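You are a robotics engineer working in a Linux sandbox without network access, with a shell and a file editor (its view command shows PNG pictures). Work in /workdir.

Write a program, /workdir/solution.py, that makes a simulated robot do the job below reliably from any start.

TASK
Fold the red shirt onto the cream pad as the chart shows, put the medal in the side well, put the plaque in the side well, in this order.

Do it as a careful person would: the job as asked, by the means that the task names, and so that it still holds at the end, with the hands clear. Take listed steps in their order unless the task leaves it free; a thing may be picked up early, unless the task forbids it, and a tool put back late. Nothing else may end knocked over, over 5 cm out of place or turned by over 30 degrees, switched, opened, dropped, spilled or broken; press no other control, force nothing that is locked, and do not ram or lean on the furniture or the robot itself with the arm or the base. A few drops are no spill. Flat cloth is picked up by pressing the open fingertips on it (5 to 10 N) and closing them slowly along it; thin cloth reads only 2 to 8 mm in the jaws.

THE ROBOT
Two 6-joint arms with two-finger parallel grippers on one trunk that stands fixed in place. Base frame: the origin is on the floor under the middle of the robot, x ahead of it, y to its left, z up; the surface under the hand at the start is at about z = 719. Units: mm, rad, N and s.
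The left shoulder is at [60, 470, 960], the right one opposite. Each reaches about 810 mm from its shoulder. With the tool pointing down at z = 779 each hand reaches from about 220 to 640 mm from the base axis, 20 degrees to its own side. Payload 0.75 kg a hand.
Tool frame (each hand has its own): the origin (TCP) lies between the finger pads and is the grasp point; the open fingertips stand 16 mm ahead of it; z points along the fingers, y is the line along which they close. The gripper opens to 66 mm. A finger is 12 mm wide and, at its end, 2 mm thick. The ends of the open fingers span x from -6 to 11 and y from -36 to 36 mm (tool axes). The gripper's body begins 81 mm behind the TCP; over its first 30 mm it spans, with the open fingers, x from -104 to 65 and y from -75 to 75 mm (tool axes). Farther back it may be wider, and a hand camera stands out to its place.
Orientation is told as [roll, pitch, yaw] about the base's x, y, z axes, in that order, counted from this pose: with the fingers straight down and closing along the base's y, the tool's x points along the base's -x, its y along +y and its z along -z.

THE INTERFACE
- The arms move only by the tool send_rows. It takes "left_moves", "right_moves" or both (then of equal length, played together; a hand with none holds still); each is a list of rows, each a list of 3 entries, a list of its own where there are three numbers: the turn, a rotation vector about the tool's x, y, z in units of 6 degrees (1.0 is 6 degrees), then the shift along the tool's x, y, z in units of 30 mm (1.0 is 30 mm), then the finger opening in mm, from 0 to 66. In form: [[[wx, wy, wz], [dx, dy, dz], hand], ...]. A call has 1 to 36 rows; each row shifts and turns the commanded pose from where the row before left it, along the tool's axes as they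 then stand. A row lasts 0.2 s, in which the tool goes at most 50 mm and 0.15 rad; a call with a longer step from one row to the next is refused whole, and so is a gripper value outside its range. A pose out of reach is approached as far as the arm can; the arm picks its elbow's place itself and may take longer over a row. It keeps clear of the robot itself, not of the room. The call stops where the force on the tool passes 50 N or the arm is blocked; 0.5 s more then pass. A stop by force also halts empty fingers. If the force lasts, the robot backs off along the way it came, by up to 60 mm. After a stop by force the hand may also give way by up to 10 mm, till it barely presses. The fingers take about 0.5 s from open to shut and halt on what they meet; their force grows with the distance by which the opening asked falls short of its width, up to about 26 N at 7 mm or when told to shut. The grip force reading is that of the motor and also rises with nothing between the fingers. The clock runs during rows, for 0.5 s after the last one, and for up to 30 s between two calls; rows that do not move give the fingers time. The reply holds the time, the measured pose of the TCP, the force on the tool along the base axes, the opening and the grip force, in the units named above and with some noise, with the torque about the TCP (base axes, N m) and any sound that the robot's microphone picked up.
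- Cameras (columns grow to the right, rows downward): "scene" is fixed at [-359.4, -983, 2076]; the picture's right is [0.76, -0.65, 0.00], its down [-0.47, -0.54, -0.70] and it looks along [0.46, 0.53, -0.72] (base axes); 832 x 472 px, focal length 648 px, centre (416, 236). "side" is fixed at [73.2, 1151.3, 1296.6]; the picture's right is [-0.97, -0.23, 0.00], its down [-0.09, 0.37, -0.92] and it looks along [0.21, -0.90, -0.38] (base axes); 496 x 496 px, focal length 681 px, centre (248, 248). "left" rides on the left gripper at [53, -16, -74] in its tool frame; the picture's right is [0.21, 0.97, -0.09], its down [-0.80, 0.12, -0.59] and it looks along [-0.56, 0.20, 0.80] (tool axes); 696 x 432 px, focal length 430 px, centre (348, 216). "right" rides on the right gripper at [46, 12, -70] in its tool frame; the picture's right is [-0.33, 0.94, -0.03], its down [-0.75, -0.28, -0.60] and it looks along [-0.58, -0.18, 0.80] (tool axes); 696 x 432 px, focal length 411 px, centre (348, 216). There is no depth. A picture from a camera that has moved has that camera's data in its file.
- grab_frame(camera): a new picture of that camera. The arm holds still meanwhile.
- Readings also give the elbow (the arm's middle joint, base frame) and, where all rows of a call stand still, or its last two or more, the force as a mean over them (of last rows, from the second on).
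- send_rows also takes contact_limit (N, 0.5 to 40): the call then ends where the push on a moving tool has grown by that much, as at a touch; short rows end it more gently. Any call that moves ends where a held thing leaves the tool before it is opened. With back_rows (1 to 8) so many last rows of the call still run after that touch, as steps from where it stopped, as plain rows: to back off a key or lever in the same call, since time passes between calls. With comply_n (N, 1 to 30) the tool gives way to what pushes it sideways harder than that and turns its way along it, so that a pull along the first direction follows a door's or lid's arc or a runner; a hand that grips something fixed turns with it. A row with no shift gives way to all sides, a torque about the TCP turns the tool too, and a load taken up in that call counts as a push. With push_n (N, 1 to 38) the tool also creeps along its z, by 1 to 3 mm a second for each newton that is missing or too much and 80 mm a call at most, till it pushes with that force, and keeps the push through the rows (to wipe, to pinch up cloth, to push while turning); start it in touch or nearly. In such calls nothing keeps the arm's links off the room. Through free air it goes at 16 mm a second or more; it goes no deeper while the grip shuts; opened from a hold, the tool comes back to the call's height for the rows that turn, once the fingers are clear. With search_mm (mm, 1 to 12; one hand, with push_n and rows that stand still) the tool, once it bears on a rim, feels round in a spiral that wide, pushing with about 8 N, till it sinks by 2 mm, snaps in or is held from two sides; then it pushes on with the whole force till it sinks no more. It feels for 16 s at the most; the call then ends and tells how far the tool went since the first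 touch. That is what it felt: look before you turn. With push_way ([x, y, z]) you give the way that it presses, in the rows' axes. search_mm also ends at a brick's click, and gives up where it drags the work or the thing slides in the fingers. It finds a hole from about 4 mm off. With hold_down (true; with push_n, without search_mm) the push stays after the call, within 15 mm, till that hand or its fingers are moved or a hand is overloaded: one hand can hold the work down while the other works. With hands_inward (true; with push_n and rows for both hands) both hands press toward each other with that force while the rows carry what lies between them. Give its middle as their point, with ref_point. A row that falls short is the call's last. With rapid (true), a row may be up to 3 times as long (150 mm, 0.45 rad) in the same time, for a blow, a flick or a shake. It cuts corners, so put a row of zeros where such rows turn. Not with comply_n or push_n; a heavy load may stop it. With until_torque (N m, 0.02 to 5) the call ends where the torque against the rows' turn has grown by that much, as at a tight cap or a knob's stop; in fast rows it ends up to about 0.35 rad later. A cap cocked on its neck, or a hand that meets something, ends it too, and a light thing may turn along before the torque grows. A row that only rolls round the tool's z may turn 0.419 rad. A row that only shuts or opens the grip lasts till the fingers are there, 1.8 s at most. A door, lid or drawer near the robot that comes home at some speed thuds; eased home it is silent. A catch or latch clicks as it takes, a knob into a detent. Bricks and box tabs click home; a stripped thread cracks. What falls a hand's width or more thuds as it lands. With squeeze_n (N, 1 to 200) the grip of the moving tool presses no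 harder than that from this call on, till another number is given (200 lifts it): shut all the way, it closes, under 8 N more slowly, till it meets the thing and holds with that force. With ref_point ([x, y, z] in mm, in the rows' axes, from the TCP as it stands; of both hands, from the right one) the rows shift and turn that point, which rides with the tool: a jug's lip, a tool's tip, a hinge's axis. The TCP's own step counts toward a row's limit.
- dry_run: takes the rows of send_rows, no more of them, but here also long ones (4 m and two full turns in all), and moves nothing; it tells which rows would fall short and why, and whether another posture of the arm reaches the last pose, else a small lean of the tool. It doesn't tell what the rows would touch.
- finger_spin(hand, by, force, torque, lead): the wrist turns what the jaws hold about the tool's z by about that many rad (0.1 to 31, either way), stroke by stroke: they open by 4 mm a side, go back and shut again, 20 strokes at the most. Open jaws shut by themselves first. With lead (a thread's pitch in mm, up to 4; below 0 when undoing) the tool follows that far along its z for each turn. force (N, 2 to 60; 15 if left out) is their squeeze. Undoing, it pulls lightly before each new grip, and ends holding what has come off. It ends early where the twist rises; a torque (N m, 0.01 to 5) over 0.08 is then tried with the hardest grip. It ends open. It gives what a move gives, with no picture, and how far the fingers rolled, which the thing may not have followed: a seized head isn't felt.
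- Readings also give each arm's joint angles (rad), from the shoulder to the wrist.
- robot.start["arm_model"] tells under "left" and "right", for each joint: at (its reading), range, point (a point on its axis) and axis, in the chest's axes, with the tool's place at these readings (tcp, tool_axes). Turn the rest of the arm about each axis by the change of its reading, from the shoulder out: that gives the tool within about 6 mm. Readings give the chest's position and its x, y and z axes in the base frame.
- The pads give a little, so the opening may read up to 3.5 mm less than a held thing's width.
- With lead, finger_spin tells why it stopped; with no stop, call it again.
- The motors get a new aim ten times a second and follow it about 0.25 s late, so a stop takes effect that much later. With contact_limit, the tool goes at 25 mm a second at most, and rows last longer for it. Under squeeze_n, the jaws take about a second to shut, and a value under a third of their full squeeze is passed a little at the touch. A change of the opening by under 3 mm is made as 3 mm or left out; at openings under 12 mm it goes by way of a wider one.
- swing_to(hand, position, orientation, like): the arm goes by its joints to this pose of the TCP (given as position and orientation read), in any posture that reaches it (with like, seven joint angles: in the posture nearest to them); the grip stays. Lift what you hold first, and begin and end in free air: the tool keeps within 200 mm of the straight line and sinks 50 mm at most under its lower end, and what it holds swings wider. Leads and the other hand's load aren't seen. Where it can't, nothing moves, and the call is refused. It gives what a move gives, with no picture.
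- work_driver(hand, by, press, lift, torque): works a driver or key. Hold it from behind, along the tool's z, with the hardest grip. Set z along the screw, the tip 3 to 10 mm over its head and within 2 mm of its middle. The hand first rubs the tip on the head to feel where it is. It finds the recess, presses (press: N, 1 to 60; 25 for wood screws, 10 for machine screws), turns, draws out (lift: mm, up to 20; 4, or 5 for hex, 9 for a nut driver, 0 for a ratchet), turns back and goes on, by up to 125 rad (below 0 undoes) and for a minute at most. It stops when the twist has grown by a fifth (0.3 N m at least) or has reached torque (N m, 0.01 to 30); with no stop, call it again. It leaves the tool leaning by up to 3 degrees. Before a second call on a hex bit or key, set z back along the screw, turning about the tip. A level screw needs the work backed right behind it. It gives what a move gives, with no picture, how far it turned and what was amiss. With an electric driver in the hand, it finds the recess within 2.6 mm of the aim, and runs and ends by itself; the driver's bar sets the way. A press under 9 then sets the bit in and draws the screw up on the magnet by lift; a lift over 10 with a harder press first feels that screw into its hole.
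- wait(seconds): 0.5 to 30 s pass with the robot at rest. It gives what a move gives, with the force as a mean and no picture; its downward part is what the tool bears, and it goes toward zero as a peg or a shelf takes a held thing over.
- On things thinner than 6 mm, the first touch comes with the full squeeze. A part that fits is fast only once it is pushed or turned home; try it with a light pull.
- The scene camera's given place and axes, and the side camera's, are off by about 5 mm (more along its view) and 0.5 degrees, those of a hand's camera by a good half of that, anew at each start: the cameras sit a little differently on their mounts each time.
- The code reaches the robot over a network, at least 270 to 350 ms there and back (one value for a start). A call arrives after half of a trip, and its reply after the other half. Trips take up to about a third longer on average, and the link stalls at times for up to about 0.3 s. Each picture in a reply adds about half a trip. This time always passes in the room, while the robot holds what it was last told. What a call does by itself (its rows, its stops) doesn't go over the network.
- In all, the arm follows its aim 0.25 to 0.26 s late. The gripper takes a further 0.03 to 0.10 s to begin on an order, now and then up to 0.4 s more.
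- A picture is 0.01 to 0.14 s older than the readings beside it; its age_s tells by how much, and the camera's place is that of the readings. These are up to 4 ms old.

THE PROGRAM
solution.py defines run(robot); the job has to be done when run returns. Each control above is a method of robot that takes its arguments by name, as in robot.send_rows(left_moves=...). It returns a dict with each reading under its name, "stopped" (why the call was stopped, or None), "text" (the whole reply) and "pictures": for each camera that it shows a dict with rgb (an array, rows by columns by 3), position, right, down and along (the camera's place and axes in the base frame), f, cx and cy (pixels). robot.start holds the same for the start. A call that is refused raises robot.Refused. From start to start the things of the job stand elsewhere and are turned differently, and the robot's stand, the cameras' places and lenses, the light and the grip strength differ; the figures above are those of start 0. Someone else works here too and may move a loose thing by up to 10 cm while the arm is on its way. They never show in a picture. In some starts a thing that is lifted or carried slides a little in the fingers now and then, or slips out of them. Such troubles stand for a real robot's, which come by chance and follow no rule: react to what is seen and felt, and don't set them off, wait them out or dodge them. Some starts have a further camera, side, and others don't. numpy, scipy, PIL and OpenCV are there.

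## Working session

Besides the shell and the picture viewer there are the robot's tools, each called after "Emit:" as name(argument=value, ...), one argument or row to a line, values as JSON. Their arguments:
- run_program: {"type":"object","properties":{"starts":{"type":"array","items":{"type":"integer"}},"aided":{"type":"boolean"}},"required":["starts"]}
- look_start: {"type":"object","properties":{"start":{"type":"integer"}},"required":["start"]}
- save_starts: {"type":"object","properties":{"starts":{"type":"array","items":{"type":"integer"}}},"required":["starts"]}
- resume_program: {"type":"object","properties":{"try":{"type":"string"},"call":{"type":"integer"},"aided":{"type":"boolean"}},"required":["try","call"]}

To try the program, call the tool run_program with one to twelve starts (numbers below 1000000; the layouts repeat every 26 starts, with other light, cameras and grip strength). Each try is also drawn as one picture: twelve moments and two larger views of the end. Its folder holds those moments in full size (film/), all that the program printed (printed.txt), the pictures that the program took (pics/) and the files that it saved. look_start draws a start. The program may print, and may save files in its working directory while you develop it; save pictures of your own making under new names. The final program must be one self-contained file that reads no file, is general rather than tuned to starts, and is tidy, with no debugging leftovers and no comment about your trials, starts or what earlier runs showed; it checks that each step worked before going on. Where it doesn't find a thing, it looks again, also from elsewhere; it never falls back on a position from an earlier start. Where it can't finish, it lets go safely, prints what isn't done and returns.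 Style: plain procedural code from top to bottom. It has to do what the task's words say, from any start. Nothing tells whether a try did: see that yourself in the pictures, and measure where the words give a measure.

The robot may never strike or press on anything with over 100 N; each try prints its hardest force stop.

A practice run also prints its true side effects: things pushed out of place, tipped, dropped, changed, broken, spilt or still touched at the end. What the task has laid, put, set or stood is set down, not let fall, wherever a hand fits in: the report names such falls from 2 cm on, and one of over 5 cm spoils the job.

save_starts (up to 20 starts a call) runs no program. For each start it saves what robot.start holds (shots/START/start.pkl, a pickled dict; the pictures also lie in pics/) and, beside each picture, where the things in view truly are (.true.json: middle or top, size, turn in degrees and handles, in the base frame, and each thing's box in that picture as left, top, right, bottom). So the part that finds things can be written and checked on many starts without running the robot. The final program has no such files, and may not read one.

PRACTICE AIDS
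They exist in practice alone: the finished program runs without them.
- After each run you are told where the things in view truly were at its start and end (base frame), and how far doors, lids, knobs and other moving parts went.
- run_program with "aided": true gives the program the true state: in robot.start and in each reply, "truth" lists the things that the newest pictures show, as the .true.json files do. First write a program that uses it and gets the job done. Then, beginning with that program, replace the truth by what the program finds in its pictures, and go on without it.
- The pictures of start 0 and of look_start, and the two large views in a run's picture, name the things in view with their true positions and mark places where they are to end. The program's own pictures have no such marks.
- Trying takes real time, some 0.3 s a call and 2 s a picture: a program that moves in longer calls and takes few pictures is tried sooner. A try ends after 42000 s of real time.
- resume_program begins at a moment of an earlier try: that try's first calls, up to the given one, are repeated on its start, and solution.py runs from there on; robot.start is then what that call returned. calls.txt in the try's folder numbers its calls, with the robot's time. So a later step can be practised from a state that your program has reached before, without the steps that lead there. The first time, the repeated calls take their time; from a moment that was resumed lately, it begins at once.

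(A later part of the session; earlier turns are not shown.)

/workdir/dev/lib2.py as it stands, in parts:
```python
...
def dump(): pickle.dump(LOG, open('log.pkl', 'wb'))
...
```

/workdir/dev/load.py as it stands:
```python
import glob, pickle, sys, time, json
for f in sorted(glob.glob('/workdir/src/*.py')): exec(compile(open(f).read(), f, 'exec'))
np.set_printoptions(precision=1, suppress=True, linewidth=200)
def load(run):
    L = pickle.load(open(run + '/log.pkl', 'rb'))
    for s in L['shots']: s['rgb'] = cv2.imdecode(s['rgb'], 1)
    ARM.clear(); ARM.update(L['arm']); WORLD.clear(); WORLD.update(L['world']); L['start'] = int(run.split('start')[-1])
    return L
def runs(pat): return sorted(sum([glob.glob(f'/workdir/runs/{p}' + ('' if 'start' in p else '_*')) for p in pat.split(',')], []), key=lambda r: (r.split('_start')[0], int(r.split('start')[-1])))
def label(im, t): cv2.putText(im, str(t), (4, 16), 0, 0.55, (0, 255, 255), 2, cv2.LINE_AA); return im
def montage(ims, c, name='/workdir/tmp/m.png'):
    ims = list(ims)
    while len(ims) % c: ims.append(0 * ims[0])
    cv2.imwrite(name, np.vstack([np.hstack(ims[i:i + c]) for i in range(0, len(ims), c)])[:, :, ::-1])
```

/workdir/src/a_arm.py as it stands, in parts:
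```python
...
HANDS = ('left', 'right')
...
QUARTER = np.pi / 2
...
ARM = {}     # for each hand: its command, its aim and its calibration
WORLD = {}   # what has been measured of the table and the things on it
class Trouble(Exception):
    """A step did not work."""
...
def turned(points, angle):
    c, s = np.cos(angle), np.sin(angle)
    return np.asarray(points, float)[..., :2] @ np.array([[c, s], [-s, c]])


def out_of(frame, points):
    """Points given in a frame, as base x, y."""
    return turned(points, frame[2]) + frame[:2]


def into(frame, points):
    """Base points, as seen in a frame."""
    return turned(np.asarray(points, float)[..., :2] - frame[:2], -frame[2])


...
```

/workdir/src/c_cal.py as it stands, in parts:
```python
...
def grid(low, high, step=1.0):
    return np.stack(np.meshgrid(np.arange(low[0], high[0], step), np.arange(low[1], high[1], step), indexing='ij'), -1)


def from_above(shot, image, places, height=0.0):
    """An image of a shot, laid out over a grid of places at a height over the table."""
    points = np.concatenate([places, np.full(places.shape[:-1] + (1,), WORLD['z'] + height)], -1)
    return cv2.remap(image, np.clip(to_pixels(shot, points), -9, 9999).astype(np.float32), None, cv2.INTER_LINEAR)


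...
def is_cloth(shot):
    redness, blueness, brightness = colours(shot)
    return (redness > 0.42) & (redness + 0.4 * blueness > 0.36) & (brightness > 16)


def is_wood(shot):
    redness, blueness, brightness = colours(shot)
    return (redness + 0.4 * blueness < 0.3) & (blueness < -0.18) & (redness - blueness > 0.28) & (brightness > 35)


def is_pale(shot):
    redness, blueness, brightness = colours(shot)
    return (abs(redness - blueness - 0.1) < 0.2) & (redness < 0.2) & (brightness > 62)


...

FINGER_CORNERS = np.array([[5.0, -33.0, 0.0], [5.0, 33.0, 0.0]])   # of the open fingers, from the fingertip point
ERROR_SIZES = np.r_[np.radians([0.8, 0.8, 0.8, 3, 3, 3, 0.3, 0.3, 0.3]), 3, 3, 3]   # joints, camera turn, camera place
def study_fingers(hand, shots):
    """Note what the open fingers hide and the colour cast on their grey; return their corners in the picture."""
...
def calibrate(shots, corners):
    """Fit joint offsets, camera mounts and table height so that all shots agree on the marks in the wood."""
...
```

```bash
cd /workdir && sed -i 's/\[\[5.0, -33.0, 0.0\], \[5.0, 33.0, 0.0\]\]/[[6.0, -33.5, 0.0], [6.0, 33.5, 0.0]]/' src/c_cal.py && cat > src/d_see.py <<'EOF'


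# ---------------------------------------------------------------- finding things

def rectangle(x0, x1, y0, y1):
    return np.array([[x0, y0], [x1, y0], [x1, y1], [x0, y1]], float)


PAD = rectangle(-119.5, 119.5, -106, 106)   # the box, in the frame of its pad
BOX = rectangle(-130, 130, -202, 117)
WELL_Y, WELL_FLOOR, PAD_TOP, RIM = -153.0, 6.0, 18.0, 32.0


def votes(shots, test, places, height=0.0):
    """For each place, how many shots show it passing the test and how many show it failing."""
    yes, no = np.zeros((2,) + places.shape[:2], np.float32)
    for shot in shots:
        passed, clear = test(shot), ARM[shot['hand']]['clear']
        yes += from_above(shot, (passed & clear).astype(np.float32), places, height)
        no += from_above(shot, (~passed & clear).astype(np.float32), places, height)
    return yes, no


def evidence(shots, test, places, height=0.0):
    yes, no = votes(shots, test, places, height)
    return (yes - no) / np.maximum(yes + no, 1)


def best_frame(places, parts, angles):
    """The frame in which polygons cover the most of their maps, and the area covered; parts are (map, polygon)."""
    step = places[1, 0, 0] - places[0, 0, 0]
    half = int(max(np.linalg.norm(polygon, axis=1).max() for _, polygon in parts) / step) + 2
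    around = grid((-half, -half), (half + 1, half + 1)) * step
    best = None, -np.inf
    for angle in angles:
        score = sum(cv2.filter2D(image.astype(np.float32), -1, np.clip(depth(turned(polygon, angle), around) / step + 0.5, 0, 1),
                                 borderType=cv2.BORDER_CONSTANT) for image, polygon in parts) * step ** 2
        if score.max() > best[1]:
            best = np.r_[places.reshape(-1, 2)[score.argmax()], angle], score.max()
    return best


def depth(polygon, points):
    """How far points lie inside a convex polygon whose corners run anticlockwise."""
    sides = np.roll(polygon, -1, axis=0) - polygon
    inward = turned(sides, QUARTER) / np.linalg.norm(sides, axis=1)[:, None]
    return (np.asarray(points)[..., :2] @ inward.T - (polygon * inward).sum(1)).min(-1)


def find_pad(shots):
    """The frame of the cream pad in its black box."""
    places, angles = grid((150, 0), (850, 900), 5), np.arange(-0.7, 0.7, 0.04)
    for _ in range(2):
        pale = evidence(shots, is_pale, places, PAD_TOP)
        black = evidence(shots, lambda shot: ~(is_pale(shot) | is_wood(shot) | is_cloth(shot)), places, PAD_TOP)
        weight = 1.0 if len(angles) > 20 else 0.0
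        frame, area = best_frame(places, [(pale - weight * black, PAD), (weight * black, BOX)], angles)
        places, angles = grid(frame[:2] - 190, frame[:2] + 190), frame[2] + np.arange(-0.04, 0.041, 0.008)
    if area < 0.6 * cv2.contourArea(PAD.astype(np.float32)):
        raise Trouble('the pad is not seen')
    return frame


def find_table(shots):
    """The frame of the table's near right corner."""
    places = grid((0, -850), (900, 700), 3)
    yes, no = votes(shots, lambda shot: is_wood(shot) | is_cloth(shot), places)
    top = np.where(depth(BOX, into(WORLD['pad'], places)) > -12, 0, np.clip(yes - 1.5 * no, -1, 1))
    frame, area = best_frame(places, [(top, rectangle(-150, 150, -500, 500))], np.arange(-0.5, 0.5, 0.0125))
    if area < 100000:
        raise Trouble('the table is not seen')
    return np.r_[out_of(frame, [-150, -500]), frame[2]]
EOF
cat > tmp/t.py <<'EOF'
exec(open('/workdir/dev/load.py').read())
ims=[]
for r in runs('039')[int(sys.argv[1])::2]:
    L=load(r); S=L['shots']; T=L['truth']; t0=time.time()
    c={h:study_fingers(h,[s for s in S if s['hand']==h]) for h in HANDS}
    WORLD['pad']=find_pad(S[:6:2]); t1=time.time()
    M,res=calibrate(S,c); t2=time.time()
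    WORLD['pad']=find_pad(S[:6:2]); WORLD['table']=find_table(S[:6])
    n=np.zeros(len(S),int)
    for (i,j),v in M.items(): n[i]+=1; n[j]+=1
    print(L['start'],'t %.0f %.0f %.0f'%(t1-t0,t2-t1,time.time()-t2),n,'res %.2f'%np.median(abs(res[:-33])/.7),'dz %.1f'%(WORLD['z']-T['shadow box']['foot_top_z'][0]),'pad',WORLD['pad'][:2]-T['pad']['centre'][:2],'%.1f'%(np.degrees(WORLD['pad'][2])-90-T['shadow box']['yaw']),'table',WORLD['table']*[1,1,57.3],'f %.1f'%abs(res[-8:]).max())
    print('   ',*[ARM[h]['error']*([57.3]*9+[1]*3) for h in HANDS])
    pickle.dump((ARM,WORLD),open(r+'/cal.pkl','wb'))
EOF
OMP_NUM_THREADS=1 python3 tmp/t.py 0 > tmp/o0 2>&1 & OMP_NUM_THREADS=1 python3 tmp/t.py 1; wait; cat tmp/o0
```

```text
1 t 1 6 3 [3 5 4 8 5 7 1 0 0 4 0 3 1 5] res 0.42 dz -2.9 pad [0. 4.] 0.9 table [ 427.9 -516.8    4.3] f 1.5
    [ 0.6  0.4 -0.4 -0.7  1.1  1.7  0.   0.2 -0.   0.1  0.1 -0.3] [-1.1  0.2 -0.1  3.6 -0.7  0.9 -0.1 -0.3  0.1  3.2  2.3 -6.9]
3 t 1 6 3 [3 4 3 8 5 5 2 3 2 2 1 3 0 5] res 0.43 dz -1.3 pad [-4. -2.] -0.1 table [ 291.9 -617.3    2.1] f 2.5
    [ 1.4 -0.1  0.1 -4.8  1.1  3.5  0.2  0.1 -0.1 -0.2  3.7 -2.1] [ 0.1 -0.1  0.5 -1.4  1.8  1.  -0.2 -0.   0.1  0.1 -0.5  1.4]
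7 t 1 7 3 [ 5  7  9 10 10  6  8  5  0  8  1  0  4  7] res 0.44 dz 1.6 pad [11. -1.] -0.9 table [ 229.3 -324.3  -21.5] f 2.3
    [-1.  -0.1 -0.6  1.7 -0.1 -0.1 -0.2  0.1 -0.2 -1.4  1.7  2.5] [ 0.7  0.3 -0.4 -3.8  0.7  0.3  0.1 -0.1  0.1 -3.2 -3.1  1.9]
17 t 1 7 3 [ 4  8  7 11 10 10  5  7  6  6  4  4  4  8] res 0.37 dz -0.4 pad [ 0. -1.] -0.3 table [ 409.9 -431.7    9.3] f 1.1
    [-0.8 -0.1  0.5  1.6 -0.8 -2.5  0.2  0.2 -0.2 -2.1  2.4  4. ] [-0.8 -0.1  0.3  1.9  0.8 -2.   0.1 -0.1  0.  -3.3 -0.2  1.6]
0 t 1 6 3 [3 6 3 8 6 6 4 4 0 4 0 2 0 4] res 0.35 dz 4.1 pad [ 8. -2.] -0.4 table [ 354.1 -583.7    6.4] f 1.6
    [-1.2  0.1 -0.6  3.  -0.7  0.2 -0.1 -0.1 -0.  -4.9  2.8  6. ] [-0.5 -0.4 -0.2  0.8  0.2  0.6  0.  -0.2  0.1  1.2 -0.6  2.8]
2 t 1 7 3 [2 7 4 8 7 7 0 4 0 6 0 4 0 7] res 0.38 dz 1.0 pad [-2.  3.] 0.2 table [ 341.5 -512.1   -1.4] f 1.6
    [-0.5 -0.   0.4  2.6  0.1  3.1  0.   0.2 -0.   5.5 -1.5 -1.4] [ 0.8 -0.2  0.1 -0.8 -0.6 -2.9 -0.2  0.1 -0.   1.2 -0.7 -3.9]
5 t 1 8 3 [ 8  9 12 11 12 10  8  8  4 10  7  4  4 11] res 0.43 dz 0.6 pad [-2.  3.] -0.1 table [ 281.1 -490.7   -3.6] f 2.9
    [ 1.9  0.   0.1 -4.3  0.4 -2.   0.   0.2 -0.  -1.  -0.2 -1.5] [-0.5  0.2 -0.6  2.5 -0.2  1.3  0.1 -0.1  0.   3.6  0.8 -1.6]
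10 t 1 7 2 [5 5 8 7 9 6 4 2 4 3 4 0 4 5] res 0.42 dz 3.7 pad [1. 0.] 0.4 table [ 349.9 -425.7    9.3] f 1.9
    [-0.9 -0.1  0.1  3.2 -0.6  0.4  0.1  0.2 -0.1 -2.7 -0.2 -3. ] [-0.6  0.2 -1.   2.1  0.6 -0.7  0.1 -0.1  0.   0.4 -1.6 -2.7]
20 t 1 7 3 [2 5 3 8 6 3 3 2 0 3 0 0 0 3] res 0.54 dz 2.9 pad [3. 5.] 0.7 table [ 173.9 -548.1  -12.2] f 1.2
    [-1.6  0.2 -0.3  6.8  0.   1.4  0.4 -0.1 -0.   1.9  1.3 -1.8] [ 0.2 -0.2 -0.1  0.3 -1.9  3.1  0.2 -0.1  0.2  0.9 -1.6 -6.1]
24 t 1 7 3 [ 6 10 10 12 12 11 10  9  4  9  6  5  4 10] res 0.32 dz -0.5 pad [ 3. -1.] -0.4 table [ 271.8 -481.    -6.4] f 1.8
    [-0.4  0.2 -0.4  0.5  0.6  3.1  0.2  0.3 -0.1  1.5  2.9  3.6] [-1.1 -0.1  0.3  2.5  0.7  1.7  0.4  0.1  0.1  0.8 -1.  -2.6]Traceback (most recent call last):
  File "/workdir/tmp/t.py", line 7, in <module>
    M,res=calibrate(S,c); t2=time.time()
          ~~~~~~~~~^^^^^
  File "/workdir/src/c_cal.py", line 139, in calibrate
    raise Trouble('too few marks were found on the table')
Trouble: too few marks were found on the table
```

```bash
cd /workdir && ls -la . src dev tmp && cat src/a_arm.py
```

```text
.:
total 56
drwxr-xr-x  9 agent agent  4096 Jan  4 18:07 .
drwxr-xr-x 22 root  root   4096 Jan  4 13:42 ..
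drwxr-xr-x  2 agent agent  4096 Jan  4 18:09 dev
drwxr-xr-x  2 agent agent  4096 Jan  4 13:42 pics
drwxr-xr-x 73 agent agent  4096 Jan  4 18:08 runs
drwxr-xr-x 33 agent agent  4096 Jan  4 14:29 shots
-rw-r--r--  1 agent agent 18028 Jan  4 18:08 solution.py
drwxr-xr-x  2 agent agent  4096 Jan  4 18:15 src
drwxr-xr-x  3 agent agent  4096 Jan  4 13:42 start0
drwxr-xr-x  2 agent agent  4096 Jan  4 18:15 tmp

dev:
total 204
drwxr-xr-x 2 agent agent  4096 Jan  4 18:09 .
drwxr-xr-x 9 agent agent  4096 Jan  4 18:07 ..
-rw-r--r-- 1 agent agent  2371 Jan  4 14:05 ba.py
-rw-r--r-- 1 agent agent  1624 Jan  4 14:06 ba2.py
-rw-r--r-- 1 agent agent  1474 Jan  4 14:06 ba3.py
-rw-r--r-- 1 agent agent  1768 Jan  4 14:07 ba4.py
-rw-r--r-- 1 agent agent  1520 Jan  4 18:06 ba5.py
-rw-r--r-- 1 agent agent   865 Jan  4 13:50 e1.py
-rw-r--r-- 1 agent agent  1693 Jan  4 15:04 e10.py
-rw-r--r-- 1 agent agent  2681 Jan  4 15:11 e11.py
-rw-r--r-- 1 agent agent  1230 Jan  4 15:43 e12.py
-rw-r--r-- 1 agent agent  1075 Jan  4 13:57 e2.py
-rw-r--r-- 1 agent agent  1223 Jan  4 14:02 e3.py
-rw-r--r-- 1 agent agent  1120 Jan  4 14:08 e4.py
-rw-r--r-- 1 agent agent   671 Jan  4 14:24 e5.py
-rw-r--r-- 1 agent agent   302 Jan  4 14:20 e6.py
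-rw-r--r-- 1 agent agent  1664 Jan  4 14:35 e7.py
-rw-r--r-- 1 agent agent  2659 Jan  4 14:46 e8.py
-rw-r--r-- 1 agent agent   676 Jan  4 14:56 e9.py
-rw-r--r-- 1 agent agent    11 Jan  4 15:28 end.py
-rw-r--r-- 1 agent agent   709 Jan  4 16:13 f1.py
-rw-r--r-- 1 agent agent   710 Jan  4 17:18 f10.py
-rw-r--r-- 1 agent agent  1608 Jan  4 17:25 f11.py
-rw-r--r-- 1 agent agent  1765 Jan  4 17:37 f12.py
-rw-r--r-- 1 agent agent  2093 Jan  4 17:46 f13.py
-rw-r--r-- 1 agent agent  3882 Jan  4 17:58 f14.py
-rw-r--r-- 1 agent agent  1361 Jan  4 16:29 f2.py
-rw-r--r-- 1 agent agent   256 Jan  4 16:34 f3.py
-rw-r--r-- 1 agent agent   509 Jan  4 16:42 f4.py
-rw-r--r-- 1 agent agent   916 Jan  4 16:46 f5.py
-rw-r--r-- 1 agent agent   808 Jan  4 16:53 f6.py
-rw-r--r-- 1 agent agent  1618 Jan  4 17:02 f7.py
-rw-r--r-- 1 agent agent   568 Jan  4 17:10 f8.py
-rw-r--r-- 1 agent agent   785 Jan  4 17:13 f9.py
-rw-r--r-- 1 agent agent  1208 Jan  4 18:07 fake.py
-rw-r--r-- 1 agent agent  2386 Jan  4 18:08 hooks.py
-rw-r--r-- 1 agent agent   978 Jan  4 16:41 lay.py
-rw-r--r-- 1 agent agent  3477 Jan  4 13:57 lib0.py
-rw-r--r-- 1 agent agent  8114 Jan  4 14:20 lib1.py
-rw-r--r-- 1 agent agent 15158 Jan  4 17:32 lib2.py
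-rw-r--r-- 1 agent agent   966 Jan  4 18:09 load.py
-rw-r--r-- 1 agent agent   584 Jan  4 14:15 m.py
-rw-r--r-- 1 agent agent  1064 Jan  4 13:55 mont.py
-rw-r--r-- 1 agent agent  1199 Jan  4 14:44 o.py
-rw-r--r-- 1 agent agent  3752 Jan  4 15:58 pre.py
-rw-r--r-- 1 agent agent  1041 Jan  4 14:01 vis.py
-rw-r--r-- 1 agent agent  1160 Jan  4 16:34 z.py

src:
total 40
drwxr-xr-x 2 agent agent  4096 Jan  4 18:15 .
drwxr-xr-x 9 agent agent  4096 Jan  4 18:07 ..
-rw-r--r-- 1 agent agent 12624 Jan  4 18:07 a_arm.py
-rw-r--r-- 1 agent agent  2975 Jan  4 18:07 b_cam.py
-rw-r--r-- 1 agent agent  7843 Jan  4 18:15 c_cal.py
-rw-r--r-- 1 agent agent  3368 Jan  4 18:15 d_see.py

tmp:
total 105980
drwxr-xr-x 2 agent agent     4096 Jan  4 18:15 .
drwxr-xr-x 9 agent agent     4096 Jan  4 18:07 ..
-rw-r--r-- 1 agent agent     1509 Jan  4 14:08 a.py
-rw-r--r-- 1 agent agent 15116862 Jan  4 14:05 ba14.pkl
-rw-r--r-- 1 agent agent 21125546 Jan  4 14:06 ba24.pkl
-rw-r--r-- 1 agent agent 15822913 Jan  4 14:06 ba3.pkl
-rw-r--r-- 1 agent agent 18873415 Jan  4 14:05 ba8.pkl
-rw-r--r-- 1 agent agent     2121 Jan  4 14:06 bax14.pkl
-rw-r--r-- 1 agent agent     2121 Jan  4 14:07 bax24.pkl
-rw-r--r-- 1 agent agent     2121 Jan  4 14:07 bax3.pkl
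-rw-r--r-- 1 agent agent     2121 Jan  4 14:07 bax8.pkl
-rw-r--r-- 1 agent agent  1005893 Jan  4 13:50 chart.png
-rw-r--r-- 1 agent agent 20712750 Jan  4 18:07 log.pkl
-rw-r--r-- 1 agent agent  1949101 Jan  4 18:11 m.png
-rw-r--r-- 1 agent agent  3697912 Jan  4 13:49 m0.png
-rw-r--r-- 1 agent agent  3526803 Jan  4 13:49 m1.png
-rw-r--r-- 1 agent agent  1678758 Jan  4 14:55 m2.png
-rw-r--r-- 1 agent agent  3662410 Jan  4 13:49 m3.png
-rw-r--r-- 1 agent agent  1270736 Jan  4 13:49 m4.png
-rw-r--r-- 1 agent agent       43 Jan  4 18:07 main.py
-rw-r--r-- 1 agent agent      891 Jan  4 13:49 mont.py
-rw-r--r-- 1 agent agent     1453 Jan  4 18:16 o0
-rw-r--r-- 1 agent agent    10620 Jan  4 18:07 out.txt
-rw-r--r-- 1 agent agent      919 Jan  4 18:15 t.py
"""Fold the red shirt onto the pad of the shadow box, then put the medal and the plaque in its side well.

Lengths are in mm, angles in rad. A pose is (fingertip position, tool axes, finger opening).
A frame is (x, y, angle) on the table. The shirt's own frame has u across the body and v from hem to collar.
"""
import itertools

import cv2
import numpy as np
from scipy import ndimage
from scipy.optimize import least_squares
from scipy.spatial import cKDTree
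from scipy.spatial.transform import Rotation

HANDS = ('left', 'right')
SIDE = {'left': 1.0, 'right': -1.0}
QUARTER = np.pi / 2
UP = np.array([0.0, 0.0, 1.0])
DOWN = np.diag([-1.0, 1.0, -1.0])
TIP = np.array([2.5, 0.0, 16.0])
FRICTION = np.radians([0.21, 0.72, 0.5, 0.15, 0.12, 0.4])   # by how much each joint trails its command
SAG = np.radians([0, 0.15, 0.125, 0.65, 0.6, 0])            # give of each joint per N m
HAND_BALLS = np.array([[0, 0, 0, 30], [0, 0, -50, 50], [0, 38, -97, 40], [0, -38, -97, 40], [-65, 0, -100, 45],
                       [35, 0, -95, 35], [0, 0, -150, 50], [0, 0, -200, 50]], float)

STATE = {}   # the robot and its latest readings
ARM = {}     # for each hand: its command, its aim and its calibration
WORLD = {}   # what has been measured of the table and the things on it


class Trouble(Exception):
    """A step did not work."""


# ---------------------------------------------------------------- geometry

def rot(vector):
    return cv2.Rodrigues(np.array(vector, float))[0]


def rotvec(matrix):
    return Rotation.from_matrix(matrix).as_rotvec()


def unit(vector):
    return np.asarray(vector, float) / max(np.linalg.norm(vector), 1e-9)


def wrap(angle, period=2 * np.pi):
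    return (angle + period / 2) % period - period / 2


def heading(vector):
    return np.arctan2(vector[1], vector[0])


def turned(points, angle):
    c, s = np.cos(angle), np.sin(angle)
    return np.asarray(points, float)[..., :2] @ np.array([[c, s], [-s, c]])


def out_of(frame, points):
    """Points given in a frame, as base x, y."""
    return turned(points, frame[2]) + frame[:2]


def into(frame, points):
    """Base points, as seen in a frame."""
    return turned(np.asarray(points, float)[..., :2] - frame[:2], -frame[2])


def over(xy, height=0.0):
    return np.array([xy[0], xy[1], WORLD['z'] + height])


# ---------------------------------------------------------------- arm model

def shoulder(hand):
    return np.array([60.0, 470.0 * SIDE[hand], 960.0])


def bearing(hand, point):
    return heading(np.asarray(point)[:2] - shoulder(hand)[:2])


def reach(hand, points):
    return np.linalg.norm(np.asarray(points)[..., :2] - shoulder(hand)[:2], axis=-1)


def forward(hand, q):
    """TCP, tool axes, joint axes and joint places at these joint angles."""
    base, R = shoulder(hand), rot([0, 0, q[0]])
    axes = [UP, R[:, 1], R[:, 1]]
    elbow = base + R @ rot([0, q[1], 0]) @ [60, 0, 300]
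    R = R @ rot([0, q[1] + q[2], 0])
    wrist = elbow + 300 * R[:, 2]
    axes.append(R[:, 2])
    R = R @ rot([0, 0, q[3]])
    axes.append(R[:, 1])
    R = R @ rot([0, q[4], 0]) @ rot([0, 0, q[5]])
    axes.append(R[:, 2])
    return wrist + 200 * R[:, 2], R, np.array(axes), np.array([base, base, elbow, wrist, wrist, wrist])


def inverse(hand, pose):
    """Joint angles for a pose, and how far they stay within their limits."""
    R = pose[1]
    wrist = pose[0] - R @ TIP - 200 * R[:, 2] - shoulder(hand)
    swing_angle, radius, distance = heading(wrist), np.hypot(*wrist[:2]), np.linalg.norm(wrist)
    upper = np.arctan2(radius, wrist[2]) - np.arccos(min((3600 + distance ** 2) / (611.88 * distance), 1))
    fore = np.arctan2(radius - 305.94 * np.sin(upper), wrist[2] - 305.94 * np.cos(upper))
    M = (rot([0, 0, swing_angle]) @ rot([0, fore, 0])).T @ R
    k = 1.0 if M[0, 2] >= 0 else -1.0
    q = np.array([swing_angle, upper - 0.1974, fore - upper + 0.1974, np.arctan2(k * M[1, 2], k * M[0, 2]),
                  k * np.arccos(np.clip(M[2, 2], -1, 1)), np.arctan2(k * M[2, 1], -k * M[2, 0])])
    return q, min(1.2217 - q[1], (603 - distance) / 150, 3.1 - q[2], 1.3 - abs(q[3]), 2.199 - q[4], q[4] + 1.8,
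                  3.05 - abs(q[5]))


def pose_at(hand, q):
    tcp, R = forward(hand, q)[:2]
    return tcp + R @ TIP, R


def sag(hand, q):
    _, R, axes, places = forward(hand, q)
    links = [((places[1] + places[2]) / 2, 0.8), ((places[2] + places[3]) / 2, 0.75), (places[3] + 80 * R[:, 2], 1.0)]
    return SAG * [sum(mass * np.cross(centre - places[k], -9.81e-3 * UP) @ axes[k]
                      for centre, mass in links[min(max(k - 1, 0), 2):]) for k in range(6)]


def arm_gap(angles):
    """Least distance between the two arms, modelled as balls."""
    balls = []
    for hand in HANDS:
        tcp, R, _, places = forward(hand, angles[hand])
        balls.append(np.vstack([np.c_[tcp + HAND_BALLS[:, :3] @ R.T, HAND_BALLS[:, 3]],
                                np.c_[np.linspace(places[2], places[3], 6)[:5], [45.0] * 5]]))
    a, b = balls
    return (np.linalg.norm(a[:, None, :3] - b[None, :, :3], axis=2) - a[:, None, 3] - b[None, :, 3]).min()


def tool_axes(yaw, tilt=0.0, toward=0.0):
    """Fingers down, closing across the direction yaw, and then tilted to point toward a direction."""
    return rot(np.array([np.sin(toward), -np.cos(toward), 0]) * tilt) @ rot([0, 0, yaw]) @ DOWN


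def yaw_of(pose):
    z = pose[1][:, 2]
    upright = rot(unit(np.cross(z, -UP)) * np.arccos(np.clip(-z[2], -1, 1))) @ pose[1] @ DOWN
    return heading(upright[:, 0])


def within_reach(hand, pose, spare=0.06):
    """The pose, with the tool leaning outward as far as the arm needs, or else drawn toward the shoulder."""
    way = bearing(hand, pose[0])
    for short in range(0, 200, 10):
        point = pose[0] - short * np.array([np.cos(way), np.sin(way), 0])
        for tilt in np.arange(0, 1.7, 0.025):
            R = rot(np.array([np.sin(way), -np.cos(way), 0]) * tilt) @ pose[1]
            if inverse(hand, (point, R))[1] > spare:
                return point, R, pose[2]
    raise Trouble('a place is out of reach')


def at(hand, xy, height, yaw, opening=0.0, lean=0.2):
    """Pose at a height over the table."""
    way = bearing(hand, xy)
    yaw = way + np.clip(wrap(yaw - way), -2.9, 2.9)
    return within_reach(hand, (over(xy, height), tool_axes(yaw, lean, way), opening))


def level(hand, xy, yaw, opening, slack=0.8, lean=0.15):
    """Pose with both fingertips on the table, its yaw as near to the wish as the reach allows."""
    options = sorted(itertools.product(np.arange(lean, 0.95, 0.04), np.arange(-slack, slack + 0.01, 0.1)),
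                     key=lambda option: option[0] + 0.3 * abs(option[1]))
    for tilt, turn in options:
        outward = np.sign(np.cos(yaw + turn - bearing(hand, xy)))
        pose = over(xy), tool_axes(yaw + turn, outward * tilt, yaw + turn), opening
        if inverse(hand, pose)[1] > 0.06:
            return pose
    raise Trouble('a place to grip is out of reach')


def raised(pose, height, opening=None):
    return pose[0] + height * UP, pose[1], pose[2] if opening is None else opening


# ---------------------------------------------------------------- moving

def read_pose(hand):
    readings = STATE['readings']
    R = Rotation.from_euler('xyz', readings[hand + '_orientation']).as_matrix() @ DOWN
    return np.array(readings[hand + '_position'], float) + R @ TIP, R


def true_pose(hand):
    return pose_at(hand, inverse(hand, read_pose(hand))[0] + ARM[hand]['error'][:6])


def width(hand):
    return STATE['readings'][hand + '_gripper_width']


def aim(hand):
    return ARM[hand]['aim']


def synchronise(hand, opening):
    """Take the command and the aim from where the arm stands."""
    q = inverse(hand, read_pose(hand))[0]
    ARM[hand].update(command=forward(hand, q - sag(hand, q))[:2], aim=(*true_pose(hand), opening), play=np.zeros(6))


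def trim(hand):
    """Make up, from the next move on, for how far the free hand rests off its aim."""
    (point, R), (wanted, wanted_R, _) = true_pose(hand), aim(hand)
    tcp, axes = ARM[hand]['command']
    ARM[hand]['command'] = tcp + point - wanted - (R - wanted_R) @ TIP, R @ wanted_R.T @ axes


def rows_for(hand, path):
    """Rows that lead the fingertips along a path despite sag and friction, and the arm's state after them."""
    arm, rows = dict(ARM[hand]), []
    before = inverse(hand, arm['aim'])[0]
    for pose in path:
        pose = within_reach(hand, pose, 0.03)
        q = inverse(hand, pose)[0]
        play = np.clip(arm['play'] + (q - before) / 0.004, -1, 1)
        tcp, R = forward(hand, q - arm['error'][:6] - sag(hand, q) + FRICTION * play)[:2]
        last_tcp, last_R = arm['command']
        rows.append([(rotvec(last_R.T @ R) / np.radians(6)).tolist(), (last_R.T @ (tcp - last_tcp) / 30).tolist(),
                     float(pose[2])])
        arm.update(command=(tcp, R), aim=pose, play=play)
        before = q
    return rows, arm


def follow(paths, **options):
    """Play equally long paths of poses, one for each hand that moves."""
    robot = STATE['robot']
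    for first in range(0, len(next(iter(paths.values()))), 36):
        plans = {hand: rows_for(hand, path[first:first + 36]) for hand, path in paths.items()}
        moves = {hand + '_moves': rows for hand, (rows, _) in plans.items()}
        rapid = any(np.linalg.norm(turn) > 1.41 or np.linalg.norm(shift) > 1.65
                    for rows in moves.values() for turn, shift, _ in rows)
        try:
            reply = STATE['readings'] = robot.send_rows(**moves, **options, rapid=rapid)
        except robot.Refused as refusal:
            raise Trouble(f'a move was refused: {refusal}')
        for hand, (_, arm) in plans.items():
            ARM[hand].update(arm)
        why = reply['stopped'] or next((key for key in reply if 'out of reach' in key or 'stopped in row' in key), None)
        if why:
            for hand in paths:
                synchronise(hand, 0.0 if reply[hand + '_grip_force'] > 5 else min(width(hand), 66.0))
            raise Trouble(f'a move ended early: {why}')


def move(*stations, step=35.0, **options):
    """Go along straight lines through stations, each a pose for every hand that moves."""
    paths = {hand: [aim(hand)] for hand in stations[0]}
    for station in stations:
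        legs = {hand: (paths[hand][-1], pose[0] - paths[hand][-1][0], rotvec(paths[hand][-1][1].T @ pose[1]))
                for hand, pose in station.items()}
        count = int(np.ceil(max(max(np.linalg.norm(shift) / step, np.linalg.norm(turn[:2]) / 0.12, abs(turn[2]) / 0.25,
                                    1e-3) for _, shift, turn in legs.values())))
        for hand, (start, shift, turn) in legs.items():
            paths[hand] += [(start[0] + shift * t, start[1] @ rot(turn * t), station[hand][2])
                            for t in np.arange(1, count + 1) / count]
    follow({hand: path[1:] for hand, path in paths.items()}, **options)


def rest(hand):
    return np.array([330, 420 * SIDE[hand], 1000.0]), tool_axes(-0.2 * SIDE[hand]), aim(hand)[2]


def swing(goals):
    """Go through free air by the joints, in an order that keeps the arms apart."""
    def clearance(legs):
        now, gaps = {hand: inverse(hand, aim(hand))[0] for hand in HANDS}, []
        for leg in legs:
            then = {**now, **{hand: inverse(hand, pose)[0] for hand, pose in leg.items()}}
            gaps += [arm_gap({hand: now[hand] + (then[hand] - now[hand]) * t for hand in HANDS})
                     for t in np.linspace(0, 1, 15)]
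            now = then
        return min(min(gaps) - min(30, gaps[0] - 3, gaps[-1] - 3 if len(goals) == 2 else 30), 0)

    singly = [{hand: pose} for hand, pose in goals.items()]
    orders = [[goals], singly, singly[::-1]]
    orders += [[{hand: rest(hand)}] + legs for hand in HANDS for legs in (singly, singly[::-1])]
    orders += [[{hand: rest(hand) for hand in HANDS}, goals]]
    for leg in next((legs for legs in orders if clearance(legs) == 0), None) or max(orders, key=clearance):
        ends = {hand: (inverse(hand, aim(hand))[0], inverse(hand, pose)[0]) for hand, pose in leg.items()}
        count = 1 + int(max(np.max(np.abs(b - a) / [0.12, 0.12, 0.12, 0.2, 0.2, 0.3]) for a, b in ends.values()))
        paths = {hand: [] for hand in leg}
        for hand, (a, b) in ends.items():
            floor = min(aim(hand)[0][2], leg[hand][0][2])
            for t in np.arange(1, count + 1) / count:
                point, R = pose_at(hand, a + (b - a) * t)
                paths[hand].append((point + max(floor - point[2], 0) * UP, R, leg[hand][2]))
        follow(paths)
```

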